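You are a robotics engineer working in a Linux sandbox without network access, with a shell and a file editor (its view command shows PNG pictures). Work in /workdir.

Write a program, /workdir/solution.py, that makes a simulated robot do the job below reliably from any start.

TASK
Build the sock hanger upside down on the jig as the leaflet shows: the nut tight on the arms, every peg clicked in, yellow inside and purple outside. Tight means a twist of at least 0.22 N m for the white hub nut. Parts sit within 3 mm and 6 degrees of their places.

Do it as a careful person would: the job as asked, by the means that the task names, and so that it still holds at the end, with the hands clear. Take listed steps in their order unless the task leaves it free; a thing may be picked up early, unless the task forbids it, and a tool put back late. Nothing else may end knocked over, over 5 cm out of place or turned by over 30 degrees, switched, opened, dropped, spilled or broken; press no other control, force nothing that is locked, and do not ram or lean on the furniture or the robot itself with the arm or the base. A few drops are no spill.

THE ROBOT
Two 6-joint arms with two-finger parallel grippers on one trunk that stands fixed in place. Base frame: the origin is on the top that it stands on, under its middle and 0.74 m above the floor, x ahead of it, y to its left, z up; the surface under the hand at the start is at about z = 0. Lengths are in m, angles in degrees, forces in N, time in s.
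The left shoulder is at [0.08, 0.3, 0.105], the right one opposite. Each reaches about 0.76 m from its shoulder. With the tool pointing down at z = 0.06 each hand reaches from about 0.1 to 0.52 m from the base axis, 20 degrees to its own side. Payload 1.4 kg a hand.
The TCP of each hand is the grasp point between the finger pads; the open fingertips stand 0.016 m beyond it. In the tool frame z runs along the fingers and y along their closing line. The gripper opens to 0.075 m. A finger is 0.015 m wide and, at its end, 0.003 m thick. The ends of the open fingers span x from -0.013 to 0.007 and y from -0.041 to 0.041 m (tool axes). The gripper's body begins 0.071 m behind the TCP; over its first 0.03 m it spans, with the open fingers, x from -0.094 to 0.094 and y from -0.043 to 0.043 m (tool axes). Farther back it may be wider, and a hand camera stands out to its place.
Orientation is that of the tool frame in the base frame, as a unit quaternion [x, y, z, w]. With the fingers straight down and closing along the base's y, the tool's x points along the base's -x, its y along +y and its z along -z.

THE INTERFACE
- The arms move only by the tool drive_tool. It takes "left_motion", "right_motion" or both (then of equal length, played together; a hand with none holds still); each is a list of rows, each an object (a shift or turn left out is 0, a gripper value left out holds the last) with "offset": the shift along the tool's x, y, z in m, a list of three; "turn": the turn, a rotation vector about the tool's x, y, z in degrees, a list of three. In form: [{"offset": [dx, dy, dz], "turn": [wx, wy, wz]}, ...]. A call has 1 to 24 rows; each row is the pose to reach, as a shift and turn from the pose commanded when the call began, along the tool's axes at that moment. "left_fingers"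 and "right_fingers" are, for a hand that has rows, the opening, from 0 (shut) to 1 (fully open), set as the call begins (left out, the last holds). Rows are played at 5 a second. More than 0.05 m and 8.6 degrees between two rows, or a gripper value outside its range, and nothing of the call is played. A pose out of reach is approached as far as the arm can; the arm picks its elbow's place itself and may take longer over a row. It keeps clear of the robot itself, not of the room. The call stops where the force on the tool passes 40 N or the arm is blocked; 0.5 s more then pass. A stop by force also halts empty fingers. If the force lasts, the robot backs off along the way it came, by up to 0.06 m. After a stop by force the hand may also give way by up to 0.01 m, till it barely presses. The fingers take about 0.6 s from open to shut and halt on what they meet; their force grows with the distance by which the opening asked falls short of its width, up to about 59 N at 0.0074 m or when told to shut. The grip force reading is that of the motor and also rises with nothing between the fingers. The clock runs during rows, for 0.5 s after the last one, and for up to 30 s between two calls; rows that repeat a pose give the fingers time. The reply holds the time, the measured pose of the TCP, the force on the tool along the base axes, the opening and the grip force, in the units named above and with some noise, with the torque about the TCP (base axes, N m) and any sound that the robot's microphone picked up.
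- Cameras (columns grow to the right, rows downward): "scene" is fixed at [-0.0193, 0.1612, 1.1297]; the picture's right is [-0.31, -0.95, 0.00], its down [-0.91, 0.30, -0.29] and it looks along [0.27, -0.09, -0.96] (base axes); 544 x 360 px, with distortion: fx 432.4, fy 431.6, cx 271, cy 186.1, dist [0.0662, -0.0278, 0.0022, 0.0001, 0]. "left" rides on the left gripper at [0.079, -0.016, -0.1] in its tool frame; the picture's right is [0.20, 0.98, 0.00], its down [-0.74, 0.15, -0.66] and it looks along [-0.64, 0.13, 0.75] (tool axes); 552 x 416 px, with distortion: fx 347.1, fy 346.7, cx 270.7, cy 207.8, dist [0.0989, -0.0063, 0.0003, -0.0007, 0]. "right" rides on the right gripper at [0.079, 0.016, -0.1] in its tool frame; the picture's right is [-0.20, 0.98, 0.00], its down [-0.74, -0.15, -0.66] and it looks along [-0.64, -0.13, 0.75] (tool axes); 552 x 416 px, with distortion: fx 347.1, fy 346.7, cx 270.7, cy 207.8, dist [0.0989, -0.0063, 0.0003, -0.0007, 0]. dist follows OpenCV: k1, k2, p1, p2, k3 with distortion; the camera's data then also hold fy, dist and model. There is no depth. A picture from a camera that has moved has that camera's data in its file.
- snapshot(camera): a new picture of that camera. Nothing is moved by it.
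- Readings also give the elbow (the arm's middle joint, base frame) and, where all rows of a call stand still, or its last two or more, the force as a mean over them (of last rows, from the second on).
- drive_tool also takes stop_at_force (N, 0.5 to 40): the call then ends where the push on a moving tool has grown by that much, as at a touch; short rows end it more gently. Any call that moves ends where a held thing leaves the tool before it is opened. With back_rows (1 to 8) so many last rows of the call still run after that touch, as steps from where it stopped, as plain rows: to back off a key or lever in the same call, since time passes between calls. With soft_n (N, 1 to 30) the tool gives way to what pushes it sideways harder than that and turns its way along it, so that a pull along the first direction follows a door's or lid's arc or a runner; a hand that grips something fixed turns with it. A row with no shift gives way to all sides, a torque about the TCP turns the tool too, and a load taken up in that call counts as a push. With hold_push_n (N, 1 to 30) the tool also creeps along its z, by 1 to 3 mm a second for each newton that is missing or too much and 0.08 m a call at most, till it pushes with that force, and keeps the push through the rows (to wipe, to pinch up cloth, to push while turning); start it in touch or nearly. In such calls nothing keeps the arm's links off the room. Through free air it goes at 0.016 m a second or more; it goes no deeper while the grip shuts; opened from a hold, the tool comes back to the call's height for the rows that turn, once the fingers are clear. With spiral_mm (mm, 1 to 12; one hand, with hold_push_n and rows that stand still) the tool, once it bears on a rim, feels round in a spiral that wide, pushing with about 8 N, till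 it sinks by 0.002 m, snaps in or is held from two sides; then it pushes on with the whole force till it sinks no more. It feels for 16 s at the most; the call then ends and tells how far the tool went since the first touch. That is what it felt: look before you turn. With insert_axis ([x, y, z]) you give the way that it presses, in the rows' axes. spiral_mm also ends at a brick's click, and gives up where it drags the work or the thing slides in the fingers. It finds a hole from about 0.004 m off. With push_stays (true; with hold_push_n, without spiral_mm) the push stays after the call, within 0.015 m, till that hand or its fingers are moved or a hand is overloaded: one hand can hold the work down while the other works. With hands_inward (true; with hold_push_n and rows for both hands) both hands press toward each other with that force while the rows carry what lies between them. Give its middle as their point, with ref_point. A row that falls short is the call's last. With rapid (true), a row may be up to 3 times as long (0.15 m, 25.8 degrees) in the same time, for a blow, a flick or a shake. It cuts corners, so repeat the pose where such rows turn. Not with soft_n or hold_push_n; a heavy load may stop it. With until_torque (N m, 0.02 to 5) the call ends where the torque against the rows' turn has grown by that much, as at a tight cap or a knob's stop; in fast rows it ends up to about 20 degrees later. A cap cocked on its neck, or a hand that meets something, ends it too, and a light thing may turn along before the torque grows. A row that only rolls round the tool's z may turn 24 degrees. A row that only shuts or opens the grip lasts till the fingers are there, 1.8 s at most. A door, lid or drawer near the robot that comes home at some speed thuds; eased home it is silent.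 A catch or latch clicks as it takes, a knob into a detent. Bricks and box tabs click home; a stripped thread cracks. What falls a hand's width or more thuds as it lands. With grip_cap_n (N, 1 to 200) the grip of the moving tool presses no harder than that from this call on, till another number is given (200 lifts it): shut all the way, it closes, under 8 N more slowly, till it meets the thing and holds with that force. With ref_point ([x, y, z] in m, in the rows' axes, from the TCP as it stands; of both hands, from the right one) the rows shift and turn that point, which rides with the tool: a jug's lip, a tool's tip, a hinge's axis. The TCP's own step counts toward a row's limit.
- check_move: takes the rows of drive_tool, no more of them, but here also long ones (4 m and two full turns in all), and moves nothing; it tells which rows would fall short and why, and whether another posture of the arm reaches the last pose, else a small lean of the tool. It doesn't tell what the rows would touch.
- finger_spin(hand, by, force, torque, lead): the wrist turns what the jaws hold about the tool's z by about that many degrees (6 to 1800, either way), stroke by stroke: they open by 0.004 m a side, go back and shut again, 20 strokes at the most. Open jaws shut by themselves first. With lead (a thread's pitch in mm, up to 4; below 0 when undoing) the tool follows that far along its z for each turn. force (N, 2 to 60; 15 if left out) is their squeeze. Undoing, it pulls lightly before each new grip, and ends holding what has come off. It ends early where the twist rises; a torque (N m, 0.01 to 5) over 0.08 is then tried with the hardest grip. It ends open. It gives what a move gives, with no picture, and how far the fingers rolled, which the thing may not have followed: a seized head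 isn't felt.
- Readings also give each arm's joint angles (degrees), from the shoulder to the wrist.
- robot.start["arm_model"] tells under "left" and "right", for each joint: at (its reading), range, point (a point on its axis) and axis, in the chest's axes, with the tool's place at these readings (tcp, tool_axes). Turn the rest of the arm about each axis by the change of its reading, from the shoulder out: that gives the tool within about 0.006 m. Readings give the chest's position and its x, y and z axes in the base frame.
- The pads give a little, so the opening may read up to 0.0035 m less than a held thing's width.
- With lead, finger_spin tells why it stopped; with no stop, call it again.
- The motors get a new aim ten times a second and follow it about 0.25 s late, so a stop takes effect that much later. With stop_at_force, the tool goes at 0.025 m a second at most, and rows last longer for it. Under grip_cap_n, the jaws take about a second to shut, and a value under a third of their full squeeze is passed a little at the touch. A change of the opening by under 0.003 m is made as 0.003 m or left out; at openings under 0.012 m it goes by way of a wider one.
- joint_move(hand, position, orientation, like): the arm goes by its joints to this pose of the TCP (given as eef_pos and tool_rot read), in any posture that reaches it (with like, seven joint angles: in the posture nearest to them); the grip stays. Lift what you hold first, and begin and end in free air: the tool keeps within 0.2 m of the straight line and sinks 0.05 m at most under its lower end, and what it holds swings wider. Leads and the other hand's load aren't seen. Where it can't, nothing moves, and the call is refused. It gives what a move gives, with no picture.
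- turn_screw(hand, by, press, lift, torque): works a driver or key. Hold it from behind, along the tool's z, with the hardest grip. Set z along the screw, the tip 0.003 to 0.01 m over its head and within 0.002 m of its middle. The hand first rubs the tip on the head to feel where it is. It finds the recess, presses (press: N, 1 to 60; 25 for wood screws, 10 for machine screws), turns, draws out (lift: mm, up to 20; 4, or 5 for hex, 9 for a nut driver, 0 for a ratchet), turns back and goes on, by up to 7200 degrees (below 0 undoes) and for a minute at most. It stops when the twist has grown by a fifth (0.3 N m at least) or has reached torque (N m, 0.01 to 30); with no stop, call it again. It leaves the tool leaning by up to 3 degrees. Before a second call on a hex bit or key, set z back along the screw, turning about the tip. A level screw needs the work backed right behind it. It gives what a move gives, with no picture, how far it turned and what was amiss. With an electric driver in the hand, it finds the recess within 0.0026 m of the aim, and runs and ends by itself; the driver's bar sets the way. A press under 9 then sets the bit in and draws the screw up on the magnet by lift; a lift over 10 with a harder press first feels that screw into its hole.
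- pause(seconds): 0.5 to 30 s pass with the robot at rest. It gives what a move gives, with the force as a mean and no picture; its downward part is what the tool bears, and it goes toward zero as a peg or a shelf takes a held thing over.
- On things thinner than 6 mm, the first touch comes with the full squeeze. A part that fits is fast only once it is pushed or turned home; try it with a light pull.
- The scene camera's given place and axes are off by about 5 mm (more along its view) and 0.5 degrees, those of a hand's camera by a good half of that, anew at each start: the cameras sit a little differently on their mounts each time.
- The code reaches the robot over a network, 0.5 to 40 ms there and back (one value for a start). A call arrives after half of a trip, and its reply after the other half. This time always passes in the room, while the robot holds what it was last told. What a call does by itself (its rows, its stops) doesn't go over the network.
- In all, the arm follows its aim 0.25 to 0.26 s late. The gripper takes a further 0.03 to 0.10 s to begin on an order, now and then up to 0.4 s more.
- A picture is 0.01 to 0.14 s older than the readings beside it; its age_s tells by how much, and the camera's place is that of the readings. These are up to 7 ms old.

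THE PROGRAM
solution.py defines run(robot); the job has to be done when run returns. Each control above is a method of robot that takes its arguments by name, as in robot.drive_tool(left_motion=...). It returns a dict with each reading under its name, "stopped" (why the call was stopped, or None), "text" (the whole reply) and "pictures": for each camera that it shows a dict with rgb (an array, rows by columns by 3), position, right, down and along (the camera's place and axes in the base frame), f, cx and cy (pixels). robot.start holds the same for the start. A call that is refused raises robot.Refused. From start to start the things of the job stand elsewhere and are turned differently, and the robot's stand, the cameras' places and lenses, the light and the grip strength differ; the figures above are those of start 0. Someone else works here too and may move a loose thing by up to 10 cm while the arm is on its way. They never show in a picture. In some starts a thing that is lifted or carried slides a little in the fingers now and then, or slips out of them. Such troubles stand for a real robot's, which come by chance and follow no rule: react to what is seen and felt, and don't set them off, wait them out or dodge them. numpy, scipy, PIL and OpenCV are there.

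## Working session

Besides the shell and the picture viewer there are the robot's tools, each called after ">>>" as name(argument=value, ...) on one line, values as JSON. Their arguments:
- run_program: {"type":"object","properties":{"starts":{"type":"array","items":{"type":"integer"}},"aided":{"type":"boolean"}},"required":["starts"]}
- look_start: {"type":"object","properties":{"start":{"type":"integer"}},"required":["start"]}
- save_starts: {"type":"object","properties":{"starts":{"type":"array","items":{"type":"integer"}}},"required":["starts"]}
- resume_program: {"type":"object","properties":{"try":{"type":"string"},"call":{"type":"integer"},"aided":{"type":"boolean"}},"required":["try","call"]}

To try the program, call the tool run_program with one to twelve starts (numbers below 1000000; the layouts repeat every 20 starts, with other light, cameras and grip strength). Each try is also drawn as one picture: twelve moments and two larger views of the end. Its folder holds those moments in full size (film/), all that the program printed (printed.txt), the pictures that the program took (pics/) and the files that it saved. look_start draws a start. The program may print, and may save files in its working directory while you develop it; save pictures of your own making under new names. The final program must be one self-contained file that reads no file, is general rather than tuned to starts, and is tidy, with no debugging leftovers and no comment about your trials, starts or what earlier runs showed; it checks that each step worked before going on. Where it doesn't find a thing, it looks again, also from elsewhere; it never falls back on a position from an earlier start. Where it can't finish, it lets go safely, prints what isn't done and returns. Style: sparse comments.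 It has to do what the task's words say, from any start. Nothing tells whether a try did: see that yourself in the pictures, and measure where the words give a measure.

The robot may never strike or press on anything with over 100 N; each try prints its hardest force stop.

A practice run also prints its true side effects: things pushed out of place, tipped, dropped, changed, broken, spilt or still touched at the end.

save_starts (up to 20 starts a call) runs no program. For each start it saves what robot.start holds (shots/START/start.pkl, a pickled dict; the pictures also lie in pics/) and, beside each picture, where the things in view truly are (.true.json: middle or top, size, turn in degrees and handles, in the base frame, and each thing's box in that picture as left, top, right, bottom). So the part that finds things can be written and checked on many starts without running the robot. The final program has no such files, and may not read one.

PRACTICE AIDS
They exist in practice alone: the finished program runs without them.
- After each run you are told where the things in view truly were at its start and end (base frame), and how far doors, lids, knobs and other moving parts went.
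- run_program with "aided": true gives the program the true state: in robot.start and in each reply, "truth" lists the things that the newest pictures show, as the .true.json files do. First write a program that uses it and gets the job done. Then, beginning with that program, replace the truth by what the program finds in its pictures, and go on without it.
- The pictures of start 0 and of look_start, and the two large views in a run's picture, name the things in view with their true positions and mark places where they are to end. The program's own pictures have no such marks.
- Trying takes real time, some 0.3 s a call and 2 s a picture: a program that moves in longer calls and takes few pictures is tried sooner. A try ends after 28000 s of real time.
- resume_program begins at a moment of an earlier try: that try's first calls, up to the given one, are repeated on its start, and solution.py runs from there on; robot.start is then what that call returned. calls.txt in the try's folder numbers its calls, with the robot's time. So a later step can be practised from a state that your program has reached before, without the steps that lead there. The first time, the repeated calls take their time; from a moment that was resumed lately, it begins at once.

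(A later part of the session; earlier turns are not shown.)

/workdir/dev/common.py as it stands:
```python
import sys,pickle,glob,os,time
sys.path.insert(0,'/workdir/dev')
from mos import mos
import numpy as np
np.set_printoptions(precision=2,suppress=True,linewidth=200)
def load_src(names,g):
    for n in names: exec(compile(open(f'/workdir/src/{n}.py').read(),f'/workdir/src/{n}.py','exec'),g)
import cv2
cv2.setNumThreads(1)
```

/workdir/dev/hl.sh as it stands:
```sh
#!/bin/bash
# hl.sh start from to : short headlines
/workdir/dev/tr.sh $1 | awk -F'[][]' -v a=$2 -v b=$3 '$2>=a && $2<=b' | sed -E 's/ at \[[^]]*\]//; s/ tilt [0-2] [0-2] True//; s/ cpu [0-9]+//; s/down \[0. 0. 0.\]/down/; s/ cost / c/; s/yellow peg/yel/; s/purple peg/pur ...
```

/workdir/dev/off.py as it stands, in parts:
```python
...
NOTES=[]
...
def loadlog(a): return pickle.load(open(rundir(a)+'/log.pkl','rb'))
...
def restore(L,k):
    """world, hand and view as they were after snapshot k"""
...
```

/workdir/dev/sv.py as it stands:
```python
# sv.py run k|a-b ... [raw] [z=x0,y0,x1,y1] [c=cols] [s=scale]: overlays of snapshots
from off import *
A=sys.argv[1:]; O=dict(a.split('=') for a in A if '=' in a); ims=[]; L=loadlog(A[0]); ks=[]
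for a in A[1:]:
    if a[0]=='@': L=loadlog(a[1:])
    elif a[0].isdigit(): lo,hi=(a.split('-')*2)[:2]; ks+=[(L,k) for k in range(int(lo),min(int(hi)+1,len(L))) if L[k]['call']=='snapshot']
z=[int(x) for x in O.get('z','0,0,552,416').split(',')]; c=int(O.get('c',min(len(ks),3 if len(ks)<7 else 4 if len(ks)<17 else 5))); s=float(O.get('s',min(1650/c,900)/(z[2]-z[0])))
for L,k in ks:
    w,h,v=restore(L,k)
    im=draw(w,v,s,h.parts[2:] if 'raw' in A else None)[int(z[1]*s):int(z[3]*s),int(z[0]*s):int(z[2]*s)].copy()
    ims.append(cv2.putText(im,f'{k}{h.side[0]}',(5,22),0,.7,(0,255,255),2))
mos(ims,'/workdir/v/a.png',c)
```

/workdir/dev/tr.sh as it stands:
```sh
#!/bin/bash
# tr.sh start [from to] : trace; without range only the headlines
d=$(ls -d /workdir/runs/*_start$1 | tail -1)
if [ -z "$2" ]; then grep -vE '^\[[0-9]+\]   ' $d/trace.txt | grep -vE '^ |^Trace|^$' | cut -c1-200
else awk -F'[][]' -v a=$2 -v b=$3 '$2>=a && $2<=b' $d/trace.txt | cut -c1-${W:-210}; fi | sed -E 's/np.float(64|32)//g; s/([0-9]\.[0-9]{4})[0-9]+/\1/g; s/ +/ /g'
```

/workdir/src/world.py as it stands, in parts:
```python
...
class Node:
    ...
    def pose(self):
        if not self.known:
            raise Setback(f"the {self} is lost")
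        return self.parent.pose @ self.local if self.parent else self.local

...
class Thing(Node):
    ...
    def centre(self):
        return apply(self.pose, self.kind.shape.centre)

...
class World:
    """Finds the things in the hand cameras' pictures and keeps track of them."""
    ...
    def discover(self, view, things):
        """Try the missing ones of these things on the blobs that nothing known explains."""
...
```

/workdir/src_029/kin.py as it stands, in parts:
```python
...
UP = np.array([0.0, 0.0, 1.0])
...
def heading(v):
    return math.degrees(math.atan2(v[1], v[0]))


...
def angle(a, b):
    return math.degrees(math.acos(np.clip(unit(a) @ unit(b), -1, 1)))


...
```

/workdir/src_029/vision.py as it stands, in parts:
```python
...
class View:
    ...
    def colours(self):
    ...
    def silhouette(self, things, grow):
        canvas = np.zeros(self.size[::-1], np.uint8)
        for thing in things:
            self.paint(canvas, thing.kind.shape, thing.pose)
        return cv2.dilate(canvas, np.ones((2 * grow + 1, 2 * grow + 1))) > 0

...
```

```bash
cd /workdir/dev && ./hl.sh 118 105 195 | sed 's/search hub//' | tr '\n' ' '; echo; ./hl.sh 104 457 690 | sed 's/search nut//; s/SETBACK.*/!/' | tr '\n' ' ' | cut -c1-1500; python3 sv.py 030:118 112-192 raw c=5
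```

```text
[111]  [ 0.62 -0.36 0.01] [114]  [ 0.13 -0.69 0.01] [117]  [ 0.1 -0.8 0.01] [121]  [0.07 0.18 0.01] [125]  [ 0.49 -0. 0.01] [128]  [0.21 0.06 0.01] [133]  [ 0.31 -0.72 0.01] [138]  [0.39 0.18 0.01] [143]  [ 0.49 -0.11 0.01] [149]  [ 0.28 -0.47 0.01] [153]  [ 0.37 -0.71 0.01] [156]  [ 0.4 -0.61 0.07] [159] SETBACK the hub was not found [] [159]  [0.49 0.09 0.01] [165]  [ 0.33 -0.24 0.03] [171]  [ 0.46 -0.68 0.01] [174]  [0.1 0.03 0.01] [179]  [0.19 0.21 0.01] [185]  [ 0.49 -0.23 0.01] [189]  [ 0.52 -0.36 0.07] [192] PICK hub [ 0.61 -0.38 0.04] right c18.49 w 0.012 lean 40 41 to [0.3 0.01 0.1 ] tilt 140 139 False 
[457] DRAG False [469] ! [469]  [ 0.49 -0.05 0.08] [472]  [ 0.46 -0.08 0.08] [475]  [ 0.55 -0. 0.01] [481]  [ 0.52 -0.05 0.08] [484]  [ 0.46 -0.18 0.01] [490]  [ 0.34 -0.35 0.03] [493]  [ 0.49 -0.02 0.08] [496]  [ 0.52 -0.05 0.08] [499]  [ 0.56 -0.09 0.01] [502]  [ 0.48 -0.05 0.08] [505]  [ 0.34 -0.35 0.03] [508]  [0.56 0.73 0.01] [513] ! [513]  [ 0.56 -0.15 0.01] [518]  [ 0.34 -0.35 0.03] [521]  [ 0.49 -0.02 0.08] [524]  [ 0.49 -0.06 0.08] [527]  [ 0.56 -0.09 0.01] [530]  [0.55 0.03 0.01] [536]  [0.48 0.1 0.08] [539]  [0.48 0.1 0.08] [542]  [ 0.34 -0.05 0.08] [545]  [ 0.31 -0.21 0.03] [551]  [0.48 0.1 0.08] [556]  [ 0.25 -0.36 0.01] [561] ! [561]  [ 0.33 -0.65 0.01] [564]  [ 0.33 -0.65 0.01] [567]  [ 0.39 -0.8 0.01] [570]  [ 0.52 -0.03 0.08] [573]  [0.53 0.01 0.01] [577]  [ 0.48 -0.05 0.08] [580]  [ 0.09 -0.18 0.01] [583]  [ 0.53 -0.02 0.01] [589]  [ 0.46 -0.2 0.01] [595]  [ 0.48 -0.05 0.08] [598]  [ 0.34 -0.35 0.03] [601]  [ 0.56 -0.15 0.01] [605] ! [605]  [ 0.45 -0.11 0.01] [608]  [ 0.34 -0.35 0.03] [611]  [0.48 0.1 0.08] [616]  [ 0.52 -0.05 0.08] [619]  [ 0.45 -0.21 0.01] [625]  [ 0.34 -0.05 0.08] [628]  [0.33 0.09 0.08] [634]  [ 0.33 -0.65 0.01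] [639]  [ 0.45 -0.11 0.01] [642]  [0.53 0.01 0.01] [646]  [ 0.48 -0.05 0.08] [650]  [ 0.04 -0.18 0.01] [653] ! [653]  [ 0.04 -0.23 0.01] [659]  [ 0.28 -0.12 0.01] [665]  [0.5 0.19 0.01] [670]  [ 0.34 -0.35 0.03] [675]  [ 0.25 -0. 0.01] [678]  [0.48 0.1 0.08] [683]  [ 0.5 -0.02 0.08] [686] DRAG (array([-0.13, -0.13, 0. ]), (-10.033
```

View /workdir/v/a.png

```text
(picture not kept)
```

```bash
cd /workdir/dev && cat > c_.py <<'E'
from off import *
ims=[]
for a,ks in (('030:118',[114]),('030:104',[472,475,484,496]),('028:54',[114,118,121])):
    L=loadlog(a)
    for k in ks:
        w,h,v=restore(L,k); im=np.uint8(v.image.clip(0,255))[...,::-1].copy(); m=np.uint8(v.colours['white']*v.inside>.5)
        cv2.drawContours(im,cv2.findContours(m,cv2.RETR_LIST,cv2.CHAIN_APPROX_NONE)[0],-1,(0,0,255),1)
        cv2.drawContours(im,cv2.findContours(np.uint8(v.silhouette([w.leaflet],0)),cv2.RETR_LIST,cv2.CHAIN_APPROX_NONE)[0],-1,(255,0,0),1)
        ims.append(cv2.putText(cv2.resize(im,None,fx=.75,fy=.75,interpolation=cv2.INTER_AREA),f'{a} {k}',(5,22),0,.6,(0,255,255),2))
mos(ims,'/workdir/v/a.png',4)
E
python3 c_.py
```

```text
(no output)
```

View /workdir/v/a.png

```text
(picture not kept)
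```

```bash
cd /workdir/dev && cat > c_.py <<'E'
from off import *
np.set_printoptions(precision=3,suppress=True)
ex=World._explain
def spy(s,v,g,area):
    NOTES.clear(); ok=[x for x in g if x[0]>.25*area and x[2]>.75 and x[3]>.7]; r=ex(s,v,g,area)
    if area>1500 and area<20000: print('  area',int(area),len(g),len(ok),[(round(x[0]/area,2),round(angle(x[1][:3,2],UP))) for x in sorted(g,key=lambda x:-x[0])[:3]],r,[(round(n[3].score,2),round(n[4],2),round(n[5]),round(n[6])) for n in NOTES if n[0]=='fit'])
    return r
World._explain=spy
for a,ks,n in (('030:118',[114,165],'hub'),('030:104',[475,484,496,499,505],'nut'),('028:54',[118,121],'hub'),('027:39',[128],'hub')):
    L=loadlog(a)
    if n=='nut': print([t for e in L[457:500] for t in e.get('r',{}).get('truth') or [] if 'nut' in t['name']][-1:])
    for k in ks:
        w,h,v=restore(L,k); print(a,k); p=getattr(w,n); t=time.time(); w.discover(v,[p]); print('  ->',p.known and (p.centre,round(angle(p.pose[:3,2],UP))),round(time.time()-t,1))
E
python3 c_.py 2>&1 | sed -E 's/np.float(32|64)//g' | cut -c1-260
```

```text
030:118 114
  -> False 0.0
030:118 165
  area 5012 0 0 [] False []
  -> False 0.0
[{'name': 'white hub nut', 'centre': [0.495, -0.042, 0.089], 'size': [0.054, 0.054, 0.022], 'yaw': 16.0, 'tilt': 19, 'foot_top_z': [0.066, 0.112]}]
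030:104 475
  area 4440 26 26 [((0.81), 180), ((0.8), 118), ((0.79), 118)] False [((0.3), 1.0, 60, 5)]
  -> False 0.2
030:104 484
  area 15460 0 0 [] False []
  area 7705 26 22 [((0.85), 0), ((0.81), 180), ((0.7), 118)] False [((0.29), 0.86, 60, 0)]
  area 2456 26 12 [((0.74), 118), ((0.74), 180), ((0.74), 118)] False [((0.28), 0.73, 60, 0)]
  -> False 0.8
030:104 496
  area 6101 26 26 [((0.7), 180), ((0.67), 118), ((0.66), 0)] False [((0.5), 0.85, 60, 4)]
  -> False 0.3
030:104 499
  area 9568 0 0 [] False []
  area 4080 26 7 [((0.9), 118), ((0.9), 118), ((0.89), 118)] False [((0.28), 1.0, 60, 7)]
  -> False 0.2
030:104 505
  area 3858 26 8 [((0.74), 118), ((0.73), 118), ((0.73), 0)] False [((0.38), 1.0, 60, 3)]
  -> False 0.4
028:54 118
  area 5111 216 1 [((0.63), 55), ((0.49), 55), ((0.4), 55)] False [((0.55), 0.81, 60, 0)]
  -> False 0.5
028:54 121
  area 9061 0 0 [] False []
  area 5479 216 6 [((0.85), 55), ((0.76), 55), ((0.54), 55)] False [((0.52), 0.85, 60, 0)]
  area 1541 216 0 [((0.19), 55), ((0.19), 55), ((0.18), 55)] False []
  -> False 2.2
027:39 128
  area 17509 216 192 [((0.97), 0), ((0.97), 0), ((0.97), 0)] False [((0.29), 0.8, 60, 4)]
  -> False 1.2
```

```bash
cd /workdir/dev && ./hl.sh 118 637 1140 | grep -vE "changed|down \[[^]]*\] \[" | cut -c1-100 | head -48; cat > c_.py <<'E'
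from off import *
L=loadlog('030:118')
for k in (500,653,656,668,672,828,832,845,890,905,941,1055):
    k=next(i for i in range(k,0,-1) if 'state' in L[i]); w,h,v=restore(L,k); p=min((a for a in w.arms if a.known and not(abs(a.centre[2]-.078)<.002)),key=lambda a:np.linalg.norm(a.centre-h.pose[:3,3])); t=min(L[k]['r']['truth'],key=lambda t:np.linalg.norm(t['centre']-p.centre))
    print(k,p.centre.round(3),round(heading(p.pose[:3,0])),round(angle(p.pose[:3,2],UP)),t['centre'],t['yaw'],t.get('tilt'))
E
python3 c_.py
```

```text
[637] seated arm [-0.87 -0.47 0.03] 0.3298
[637] DRAG (array([-0.2, 0. , 0. ]), (-9.7645))
[649] search arm [0.45 0.33 0.01]
[653] PICK arm [0.53 0.35 0.01] left c7.021 w 0.0145 lean 0 57 to [0.55 0.45 0. ] tilt 90 33 False
[656] stale the arm lies otherwise than thought
[656] PICK arm [0.53 0.35 0.01] left c3.463 w 0.014 lean 10 10 to [0.36 0.01 0.07]
[669] gripped arm 0.0143 0.014 ((0.0015), 0.1068)
[671] PUT arm [0.53 0.35 0.02] left c1.635 w 0.0143 lean 10 10 to [0.36 0.01 0.07]
[681] down [-0.22 -0.43 12.87]
[688] down [ 0.94 0.41 11.16]
[735] SETBACK the arm does not go in ['install', 'set_down']
[735] PUT arm [0.41 0.04 0.1 ] left c3.627 w 0.0143 lean 10 10 to [0.36 0.01 0.07]
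[746] down [-0.51 -0.97 9.88]
[753] down [1.49 0.76 9.51]
[805] SETBACK the arm does not go in ['install', 'set_down']
[805] PUT arm [0.41 0.04 0.1 ] left c4.533 w 0.0143 lean 10 10 to [0.28 0.21 0. ] tilt 0 0 False
[815] PICK arm [0.23 0.24 0.01] left c6.682 w 0.014 lean 10 10 to [0.36 0.01 0.07]
[828] stale the arm lies otherwise than thought
[828] search arm [0.23 0.24 0.01]
[832] PICK arm [0.24 0.24 0.01] left c5.775 w 0.0145 lean 10 58 to [0.56 0.41 0. ] tilt 90 33 False
[846] gripped arm 0.009 0.0145 ((0.0005), 0.2190)
[848] SETBACK the grip on the arm failed ['install', 'pick']
[848] PICK arm [0.24 0.24 0.01] left c6.186 w 0.0145 lean 10 58 to [0.54 0.45 0. ] tilt 90 33 False
[862] gripped arm 0.0143 0.0145 ((0.0003), 0.1172)
[864] PUT arm [0.24 0.24 0.02] left c4.837 w 0.0143 lean 10 58 to [0.55 0.45 0. ] tilt 90 33 False
[875] DRAG (array([-0.2, 0. , 0. ]), (-10.1100))
[879] PICK arm [0.59 0.41 0.01] left c5.292 w 0.014 lean 30 30 to [0.36 0.01 0.07]
[890] stale the arm lies otherwise than thought
[890] PICK arm [0.59 0.41 0.01] left c8.581 w 0.014 lean 30 30 to [ 0.12 0.12 -0. ] tilt 0 0 False
[901] stale the arm lies otherwise than thought
[901] PICK arm [0.59 0.41 0.01] left c5.287 w 0.014 lean 30 30 to [0.36 0.01 0.07]
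[915] gripped arm 0.0141 0.014 ((0.0006), 0.1424)
[917] PUT arm [0.59 0.41 0.02] left c2.575 w 0.0141 lean 30 30 to [0.36 0.01 0.07]
[930] down [ 2.3 0.24 14.56]
[938] down [ 1.51 -0.03 14.53]
[941] slip 0.4911 0.635 ((0.0146), 5.5440)
[1000] SETBACK the arm does not go in ['install', 'set_down']
[1000] PUT arm [0.41 0.04 0.09] left c3.534 w 0.0141 lean 28 25 to [0.24 0.4 0. ] tilt 2 0 False
[1011] PICK arm [0.23 0.34 0.01] left c6.013 w 0.014 lean 20 20 to [0.36 0.01 0.07]
[1026] gripped arm 0.0143 0.014 ((0.0007), 0.3181)
[1028] slip 0.5835 0.6783 ((0.0128), 1.2768)
[1028] PUT arm [0.23 0.35 0.02] left c3.72 w 0.0141 lean 20 21 to [0.36 0.01 0.07]
[1040] down [0.47 4.92 1.87]
[1055] seated arm [-12.07 1.09 13.73] 10.84
[1055] SETBACK the arm sits askew ['install', 'set_down', 'confirm']
[1055] PICK arm [0.4 0.03 0.08] right c2.052 w 0.014 lean 22 30 to [0.36 0.01 0.07] tilt 9 0 True
[1067] gripped arm 0.0141 0.014 ((0.0016), 0.5118)
[1069] PUT arm [0.4 0.03 0.11] right c1.399 w 0.0141 lean 22 30 to [0.36 0.01 0.07] tilt 9 0 True
500 [0.46 0.4  0.01] 107 0 [0.452, 0.405, 0.008] 107.0 0
653 [0.53 0.35 0.01] -81 90 [0.532, 0.356, 0.007] -80.0 90
656 [0.53 0.35 0.01] -80 0 [0.532, 0.356, 0.007] -80.0 90
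665 [0.53 0.35 0.01] -80 0 [0.532, 0.356, 0.007] -80.0 90
671 [0.53 0.35 0.02] -80 0 [0.531, 0.356, 0.019] -80.0 90
828 [0.23 0.24 0.01] 150 0 [0.235, 0.239, 0.007] 150.0 90
832 [0.24 0.24 0.01] 150 90 [0.235, 0.239, 0.007] 150.0 90
842 [0.24 0.24 0.01] 150 90 [0.235, 0.239, 0.007] 150.0 90
889 [0.59 0.41 0.01] 121 0 [0.585, 0.41, 0.007] -59.0 90
905 [0.59 0.41 0.01] -59 0 [0.585, 0.41, 0.007] -59.0 90
941 [0.42 0.04 0.1 ] 30 5 [0.406, 0.037, 0.091] 30.0 90
1055 [0.4  0.03 0.08] 23 9 [0.396, 0.033, 0.085] 24.0 84
```

```bash
cd /workdir/dev; python3 sv.py 030:118 653-671 815-818 868-889 c=4 s=.75; cat ../src/plan.py
```

```text
# ---------------------------------------------------------------- planning

Grasp = namedtuple("Grasp", "tool width cost entry opening", defaults=(None, None))
Move = namedtuple("Move", "hand grasp seat cost stops")
Drag = namedtuple("Drag", "hand start shift cost")

PAD = np.array([-0.003, 0.0, 0.006])
GAPE, LET_GO, HOVER, NEARLY_SHUT = 0.014, 0.01, 0.012, 0.004
REGRASP_COST = 3.0


class Seat(namedtuple("Seat", "holder local depth final steady", defaults=(False, True))):
    """A place for a part, in the axes of the thing that takes it, and how deep it goes in."""

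    @property
    def pose(self):
        return self.holder.pose @ self.local


def pinches(point, closing, inward, leans, width, cost=0.0, floor=-100.0):
    """Grasps at a point (mm), leaning about the closing line, with the fingers above a floor."""
    for lean, flip in itertools.product(leans, (1, -1)):
        z = about(closing, lean) @ inward
        T = frame(z, flip * np.cross(closing, z), np.divide(point, 1000)) @ pose(None, -PAD)
        lowest = apply(T, FINGER_RINGS[:2].reshape(-1, 3) / 1000)[:, 2].min()
        yield Grasp(shifted(T, UP * max(floor / 1000 - lowest, 0)), width / 1000, cost)


def lying_pinches(rest, point, closing, leans, width, floor):
    """Grasps from above on a part that lies on its side."""
    point = 1000 * apply(rest, np.divide(point, 1000))
    for grasp in pinches(point, closing, -UP, leans, width, 1.0, floor):
        yield grasp._replace(tool=inv(rest) @ grasp.tool)


def hub_grasps():
    for yaw in range(0, 180, 15):
        yield from pinches((0, 0, 28), direction(yaw), -UP, range(-70, 71, 10), 15.5, floor=15)
    for yaw in range(30, 360, 60):
        out = direction(yaw)
        yield from pinches(35 * out + 5.5 * UP, UP, -out, range(-45, 46, 15), 11.1, 0.3)
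    for x in (-13, 0, 13):
        yield from pinches((x, 0, -13), direction(90), UP, range(-45, 46, 15), 12, 0.6)
    yield from pinches((14, 0, -42), direction(90), UP, range(-105, 106, 15), 5.5, 1.2)


def arm_grasps():
    leans = range(-50, 51, 10)
    for x in (40, 56, 76, 100):
        for grasp in pinches((x, 0, 0), direction(90), -UP, leans, 14, ((x - 48) / 40) ** 2, 2.5):
            yield grasp._replace(cost=grasp.cost + 0.6 * (grasp.tool[0, 0] > 0))
    for x in (0, 106):
        yield from pinches((x, 0, 0), direction(90), -UP, leans, 14, 2.0, 2.5)
    for x, roll in itertools.product((5, 56, 100), (90, 180, 270)):
        yield from lying_pinches(ARM.resting(roll, 0), (x, 0, 7.5), direction(90), leans, 14.5, 6)


def nut_grasps():
    for yaw in range(0, 180, 15):
        yield from pinches((0, 0, 0), direction(yaw), -UP, range(-70, 71, 10), 34.4, floor=6.5)
        yield from pinches((0, 0, 0), direction(yaw + 7), -UP, range(-25, 26, 10), 34.4, 1.5, 12)
        yield from pinches((0, 0, 2), direction(yaw), UP, range(-90, 91, 15), 54, 1.0)


def peg_grasps():
    grasps = [*pinches((0, 0, 36), direction(90), -UP, range(-60, 61, 10), 11.8, 0.2),
              *pinches((0, 0, 34), direction(0), -UP, range(-60, 61, 10), 15.5)]
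    leans = (-44, -40, -34, -28, -15, 0, 15, 28, 34, 40, 44)
    for tilt, roll, width in ((90, 0, 15.5), (94, 90, 11.8), (90, 180, 15.5), (94, 270, 11.8)):
        grasps += lying_pinches(PEG.resting(tilt, roll), (0, 0, 33), direction(0), leans, width, 2)
    for grasp in grasps:
        seen_end_on = grasp.tool[2, 0] > 0.2
        yield grasp._replace(cost=grasp.cost + 1.5 * seen_end_on)


@functools.lru_cache(maxsize=None)
def grasps_of(kind):
    def fits(grasp):
        jaws = hand_shape("left", math.ceil(grasp.width * 500 + 1) * 2)
        return jaws.clearance(apply(inv(grasp.tool), kind.shape.probes), 0.01) > 0

    make = {HUB: hub_grasps, ARM: arm_grasps, NUT: nut_grasps, PEG: peg_grasps}[kind]
    return [grasp._replace(entry=grasp.tool, opening=grasp.width + GAPE)
            for grasp in make() if fits(grasp)]


def awkwardness(hand, poses, depths, tools):
    """Cost of every grasp at every pose, infinite where the arm can't come, lift and leave."""
    tools = np.asarray(poses)[:, None] @ np.asarray(tools)
    costs = np.full(tools.shape[:2], np.inf, np.float32)
    low = np.array([(0.099, 0, -0.084, 1), (-0.099, 0.047, -0.059, 1), (-0.099, -0.047, -0.059, 1)])
    likely = (tools[..., 2, 2] < -0.3) & ((tools[..., 2, :] @ low.T).min(-1) > 0.002)
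    tools, lifted, backed = tools[likely], tools[likely], tools[likely]
    lifted[:, 2, 3] += np.asarray(depths)[np.nonzero(likely)[0]] + HOVER
    backed[:, :3, 3] -= STANDOFF * tools[:, :3, 2]
    q, room = hand.solve(np.array([tools, lifted, backed]))
    room, lean = room.min(0), np.degrees(np.arccos(-tools[:, 2, 2].clip(-1, 1)))
    strain = (lean / 35) ** 2 + ((q[0, :, 4] - 90) / 45) ** 2 + (q[0, :, 5] / 200) ** 2
    costs[likely] = np.where(room > 4, strain + 6 / room.clip(1), np.inf)
    return costs


class Planner:
    """Chooses hand, grasp and seat for a part, by way of rests on the table where needed."""

    def __init__(self, hands, part, shunned=()):
        self.part, self.world, self.shunned = part, hands[0].world, shunned
        self.held = part.parent in hands
        self.hands = [part.parent, part.parent.other] if self.held else hands
        self.grasps = grasps_of(part.kind)
        if self.held:
            tool, width = inv(part.local), part.parent.posture.opening
            self.grasps = [Grasp(tool, width, 0.0, tool, width), *self.grasps]
        self.rooms = [Room(hand, [part]) for hand in self.hands]
        self.origin = Seat(part, np.eye(4), self.world.sunk(part), False)

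    def workable(self, room, seat, grasp):
        tool, opening = seat.pose @ grasp.tool, grasp.width + LET_GO
        if seat is self.origin:
            tool, opening = seat.pose @ grasp.entry, grasp.opening
        lifted = shifted(tool, UP * (seat.depth + HOVER))
        poses = [tool, lifted, *(shifted(tool, -d * tool[:3, 2]) for d in (STANDOFF / 2, STANDOFF))]
        margin = -0.001 if self.held and grasp is self.grasps[0] else 0.0015
        return all(room.pose_clearance(T, opening, False) > margin for T in poses)

    def skewed(self, count=8000):
        """Grasps that come at the part askew, so that it turns into line as the fingers shut."""
        T, rng, shape = self.part.pose, self.world.rng, self.part.kind.shape
        plain = [grasp for grasp in self.grasps if (T @ grasp.tool)[2, 2] < -0.4]
        plain = [plain[k] for k in rng.integers(len(plain), size=count)]
        skews = rng.uniform(-1, 1, (count, 7)) * rng.uniform(0.1, 1, (count, 1)) ** 0.5
        grasps = []
        for grasp, (yaw, sway, lean, x, y, z, gape) in zip(plain, skews):
            tool = grasp.tool @ spun(np.eye(4), (0, 1, 0), 6 * lean, PAD)
            entry, pivot = T @ tool, apply(T @ tool, (0, 0, 0.01))
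            entry = spun(entry, np.cross(entry[:3, 1], UP), 25 * sway, pivot)
            entry = spun(entry, UP, 50 * yaw, pivot)
            out = pose(None, (0.004 * x, 0, -0.005 * abs(z)))
            cost = grasp.cost / 2 + 2 + 2 * (yaw ** 2 + 2 * sway ** 2 + z ** 2)
            grasps.append(Grasp(tool @ out, grasp.width, cost,
                                inv(T) @ entry @ out @ flat(0, 0.008 * y, 0, 0),
                                min(grasp.opening + 0.03 * abs(yaw) + 0.006 * gape, WIDE_OPEN)))
        found = []
        for hand, room in zip(self.hands, self.rooms):
            costs = awkwardness(hand, [T], [self.origin.depth], [g.entry for g in grasps])[0]
            costs += [grasp.cost for grasp in grasps]
            costs[~room.sift(T @ [g.entry for g in grasps], GAPE)] = np.inf
            usable = (grasps[k] for k in np.argsort(costs)[:min(np.isfinite(costs).sum(), 1500)]
                      if hand.shape(grasps[k].opening - 0.002).clearance(
                          apply(inv(grasps[k].entry), shape.probes), 0.01) > 0.002
                      and self.workable(room, self.origin, grasps[k]))
            found += itertools.islice(usable, 25)
        return found

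    def plan(self, seats):
        """The next move on the cheapest way to one of the final seats, or None."""
        seats = [self.origin, *seats]
        final = np.array([seat.final for seat in seats])
        poses, depths = [seat.pose for seat in seats], [seat.depth for seat in seats]
        tools, _, _, entries, _ = zip(*self.grasps)
        costs = np.array([np.vstack([awkwardness(hand, poses[:1], depths, entries),
                                     awkwardness(hand, poses[1:], depths[1:], tools)])
                          for hand in self.hands])
        costs[:, final] *= 1.5
        effort = np.array([[grasp.cost + 2 * sum(
            hand is other and gap(grasp.entry, bad.entry)[1] < 12 for other, bad in self.shunned)
            for grasp in self.grasps] for hand in self.hands], np.float32)[:, None]
        checked, anew = set(), effort.copy()
        if self.held:
            costs[:, 0], checked = np.inf, {(0, 0, 0)}
            costs[0, 0, 0], anew[..., 0] = 0, np.inf
        for _ in range(400):
            left = np.where(final, 0, np.inf).astype(np.float32)
            for _ in range(3):
                onward = (costs + left[:, None]).min(1, keepdims=True) + anew
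                left = np.minimum(left, (costs + onward).min((0, 2)) + REGRASP_COST)
                left[0] = np.inf
            totals = costs[:, :1] + effort + costs + left[:, None]
            h, s, g = np.unravel_index(totals.argmin(), totals.shape)
            if np.isinf(totals[h, s, g]):
                return None
            move = self.hands[h], self.grasps[g], seats[s], totals[h, s, g]
            touches = [(h, 0, g), (h, s, g)]
            while not final[s] and len(touches) < 10:
                totals, here = costs[:, s:s + 1] + anew + costs + left[:, None], s
                h, s, g = np.unravel_index(totals.argmin(), totals.shape)
                touches += [(h, here, g), (h, s, g)]
            if all(self._holds(touch, seats, costs, checked) for touch in touches):
                return Move(*move, [seats[s] for _, s, _ in touches[2::2]])
        return None

    def _holds(self, touch, seats, costs, checked):
        """Check a grasp for collisions; if it fails, weed out more of those at the same seat."""
        h, s, g = touch
        others = [k for k in np.argsort(costs[h, s]) if (h, s, k) not in checked]
        for k in [g, *others[:len(seats) // 100]]:
            if (h, s, k) not in checked and np.isfinite(costs[h, s, k]):
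                checked.add((h, s, k))
                if not self.workable(self.rooms[h], seats[s], self.grasps[k]):
                    costs[h, s, k] = np.inf
            if np.isfinite(costs[touch]):
                return True
        return False

    def rests(self, attitudes=None):
        """Free places where the part can be put down to be taken anew."""
        world, kind, room = self.world, self.part.kind, self.rooms[0]
        yaws = range(0, 360, 30)
        seats = [Seat(world.tray, flat(*np.divide(hole, 1000), yaw), STEM / 1000)
                 for hole in world.free_holes() if kind is PEG and not attitudes for yaw in yaws]
        radius = kind.shape.radius + 0.02
        column = Shape([lathe([(1000 * radius, 3), (1000 * radius, 100)], n=10)], step=2)
        feet = [hand.foot for hand in self.hands]
        tops = np.array([world.support(SPOTS + radius * direction(yaw)) for yaw in yaws])
        near = abs(np.linalg.norm(SPOTS[:, None] - feet, axis=2).min(1) - 0.36) < 0.19
        level = (SPOTS + np.outer(tops[0], UP))[near & (tops.std(0) < 1e-6) & world.on_table(SPOTS)]
        spots = []
        for spot in world.rng.permutation(level):
            if (all(np.linalg.norm(spot - other) > 0.07 for other in spots)
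                    and room.clearance(column, pose(None, spot)) > 0):
                spots.append(spot)
        back = inv(world.jig.pose)
        return seats + [Seat(world.jig, back @ flat(*spot, yaw) @ rest, 0.0, steady=not attitudes)
                        for spot in spots for rest in attitudes or kind.steady
                        for yaw in (yaws[:1] if kind is NUT and rest[2, 2] > 0.9 else yaws)]

    def rest_at(self, seats):
        move = self.plan([seat._replace(final=True) for seat in seats])
        return move and move._replace(seat=move.seat._replace(final=False))

    def unload(self, stops=()):
        """A move that puts the held part down, if need be in a way that it can't stay in."""
        T = self.part.pose
        lowest = apply(T, self.part.kind.shape.corners)[:, 2].min()
        T = shifted(T, -np.append(self.part.centre[:2], lowest))
        return self.rest_at([*stops, *self.rests()]) or self.rest_at(self.rests([T]))

    def roll_over(self):
        """A move that stands an overturned arm on an edge, from which it tips towards upright."""
        if self.part.kind is not ARM or self.part.pose[2, 2] > 0.95:
            return None
        roll = 33 if self.part.pose[2, 2] > -0.3 else 123
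        move = self.rest_at(self.rests([shifted(ARM.resting(tilt, 0), 0.006 * UP)
                                        for tilt in (roll, -roll)]))
        return move and move._replace(
            seat=move.seat._replace(local=shifted(move.seat.local, -0.006 * UP)))

    def best(self, goals, stops=()):
        move = self.plan(goals)
        if move is None or move.cost > REGRASP_COST + 5:
            seats = [*goals, *stops, *self.rests()]
            move = self.plan(seats) or move
            if not self.held and (move is None or len(self.shunned) > 1):
                self.grasps = self.grasps + self.skewed()
                move = self.plan(seats) or move
        return move

    def presses(self, hand, count=8000):
        """Random tool poses with the shut fingertips on the part's top."""
        part, rng, shape = self.part, self.world.rng, self.part.kind.shape
        spots = []
        for x in np.arange(-0.05, 0.051, 0.01) * (part.kind is ARM):
            plumb = part.top + x * part.pose[:3, 0] - np.outer(np.arange(0, 0.05, 0.001), UP)
            spots.append(plumb[shape.distance(apply(inv(part.pose), plumb)).clip(0.0005).argmin()])
        yaw, tips = heading(part.centre - hand.foot), hand.shape(0).corners
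        tools = np.array([
            pose(about(direction(yaw + 90), -lean) @ about(direction(yaw), sway))
            @ downward((0, 0, 0), yaw + roll)
            for lean, sway, roll in rng.uniform((-45, -45, -125), (70, 45, 125), (count, 3))])
        tips = apply_each(tools, tips[tips[:, 2] > 0])
        lowest = np.exp((tips[..., 2:].min(1, keepdims=True) - tips[..., 2:]) / 0.0005)
        tools[:, :3, 3] = rng.choice(spots, count) - (tips * lowest).sum(1) / lowest.sum(1)
        return tools

    def drags(self, hand, room):
        """The straight strokes along which a hand that presses on the part can draw it."""
        part, presses = self.part, self.presses(hand)
        for rise in (0.0, 0.02):
            presses = presses[room.sift(flat(0, 0, rise, 0) @ presses, 0)]
        for yaw in range(0, 360, 15):
            starts, shifts = presses, [0.02 * UP, 0 * UP]
            for shift in np.outer(np.arange(0.015, 0.2, 0.015), direction(yaw)):
                starts = starts[room.sift(pose(None, shift) @ starts, 0)]
                shifts.append(shift)
                usable = (T for T in starts[np.argsort(starts[:, 2, 2])[:20]] if all(
                    room.pose_clearance(shifted(T, d), 0) > 0.003 for d in reversed(shifts)))
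                blocked = room.clearance(part.kind.shape, shifted(part.pose, shift + 0.004 * UP))
                if blocked < 0 or (start := next(usable, None)) is None:
                    break
                reach = np.linalg.norm(part.centre + shift - hand.foot)
                if self.world.on_table(part.centre + shift):
                    yield Drag(hand, start, shift, 40 * abs(reach - 0.35) + 3 / (len(shifts) - 2))

    def drag(self, least_length):
        """A stroke that draws a part which can't be gripped to a handier place, or None."""
        options = []
        for hand, room in zip(self.hands, self.rooms):
            for drag in self.drags(hand, room):
                seat = Seat(self.part, pose(None, drag.shift @ self.part.pose[:3, :3]), 0.0)
                costs = awkwardness(hand, [seat.pose], [0], [g.tool for g in self.grasps])[0]
                grips = sum(np.isfinite(costs[k]) and self.workable(room, seat, self.grasps[k])
                            for k in np.argsort(costs)[:12])
                if grips or np.linalg.norm(drag.shift) > least_length:
                    options.append(drag._replace(cost=drag.cost - 3 * math.sqrt(grips)))
        return min(options, key=lambda drag: drag.cost, default=None)


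def next_pair(hands, parts, places):
    """Match parts to places, and return the match for the place that is hardest to reach."""
    world, grasps = hands[0].world, grasps_of(parts[0].kind)
    tools = [grasp.tool for grasp in grasps]
    picks = np.array([awkwardness(hand, [part.pose for part in parts],
                                  [world.sunk(part) for part in parts], tools) for hand in hands])
    picks += [grasp.cost for grasp in grasps]
    puts = np.array([[awkwardness(hand, [seat.pose for seat in place],
                                  [seat.depth for seat in place], tools).min(0)
                      for place in places] for hand in hands])
    hardness = puts.min((0, 2)).clip(0, 20)
    apart = picks.min((0, 2)).clip(0, 20)[:, None] + hardness + REGRASP_COST
    costs = np.minimum((picks[:, :, None] + puts[:, None]).min((0, 3)), apart)
    costs += 0.01 * np.outer(picks.min((0, 2)).clip(0, 20), hardness)
    p, s = max(zip(*linear_sum_assignment(costs)), key=lambda pair: hardness[pair[1]])
    return parts[p], places[s]
```

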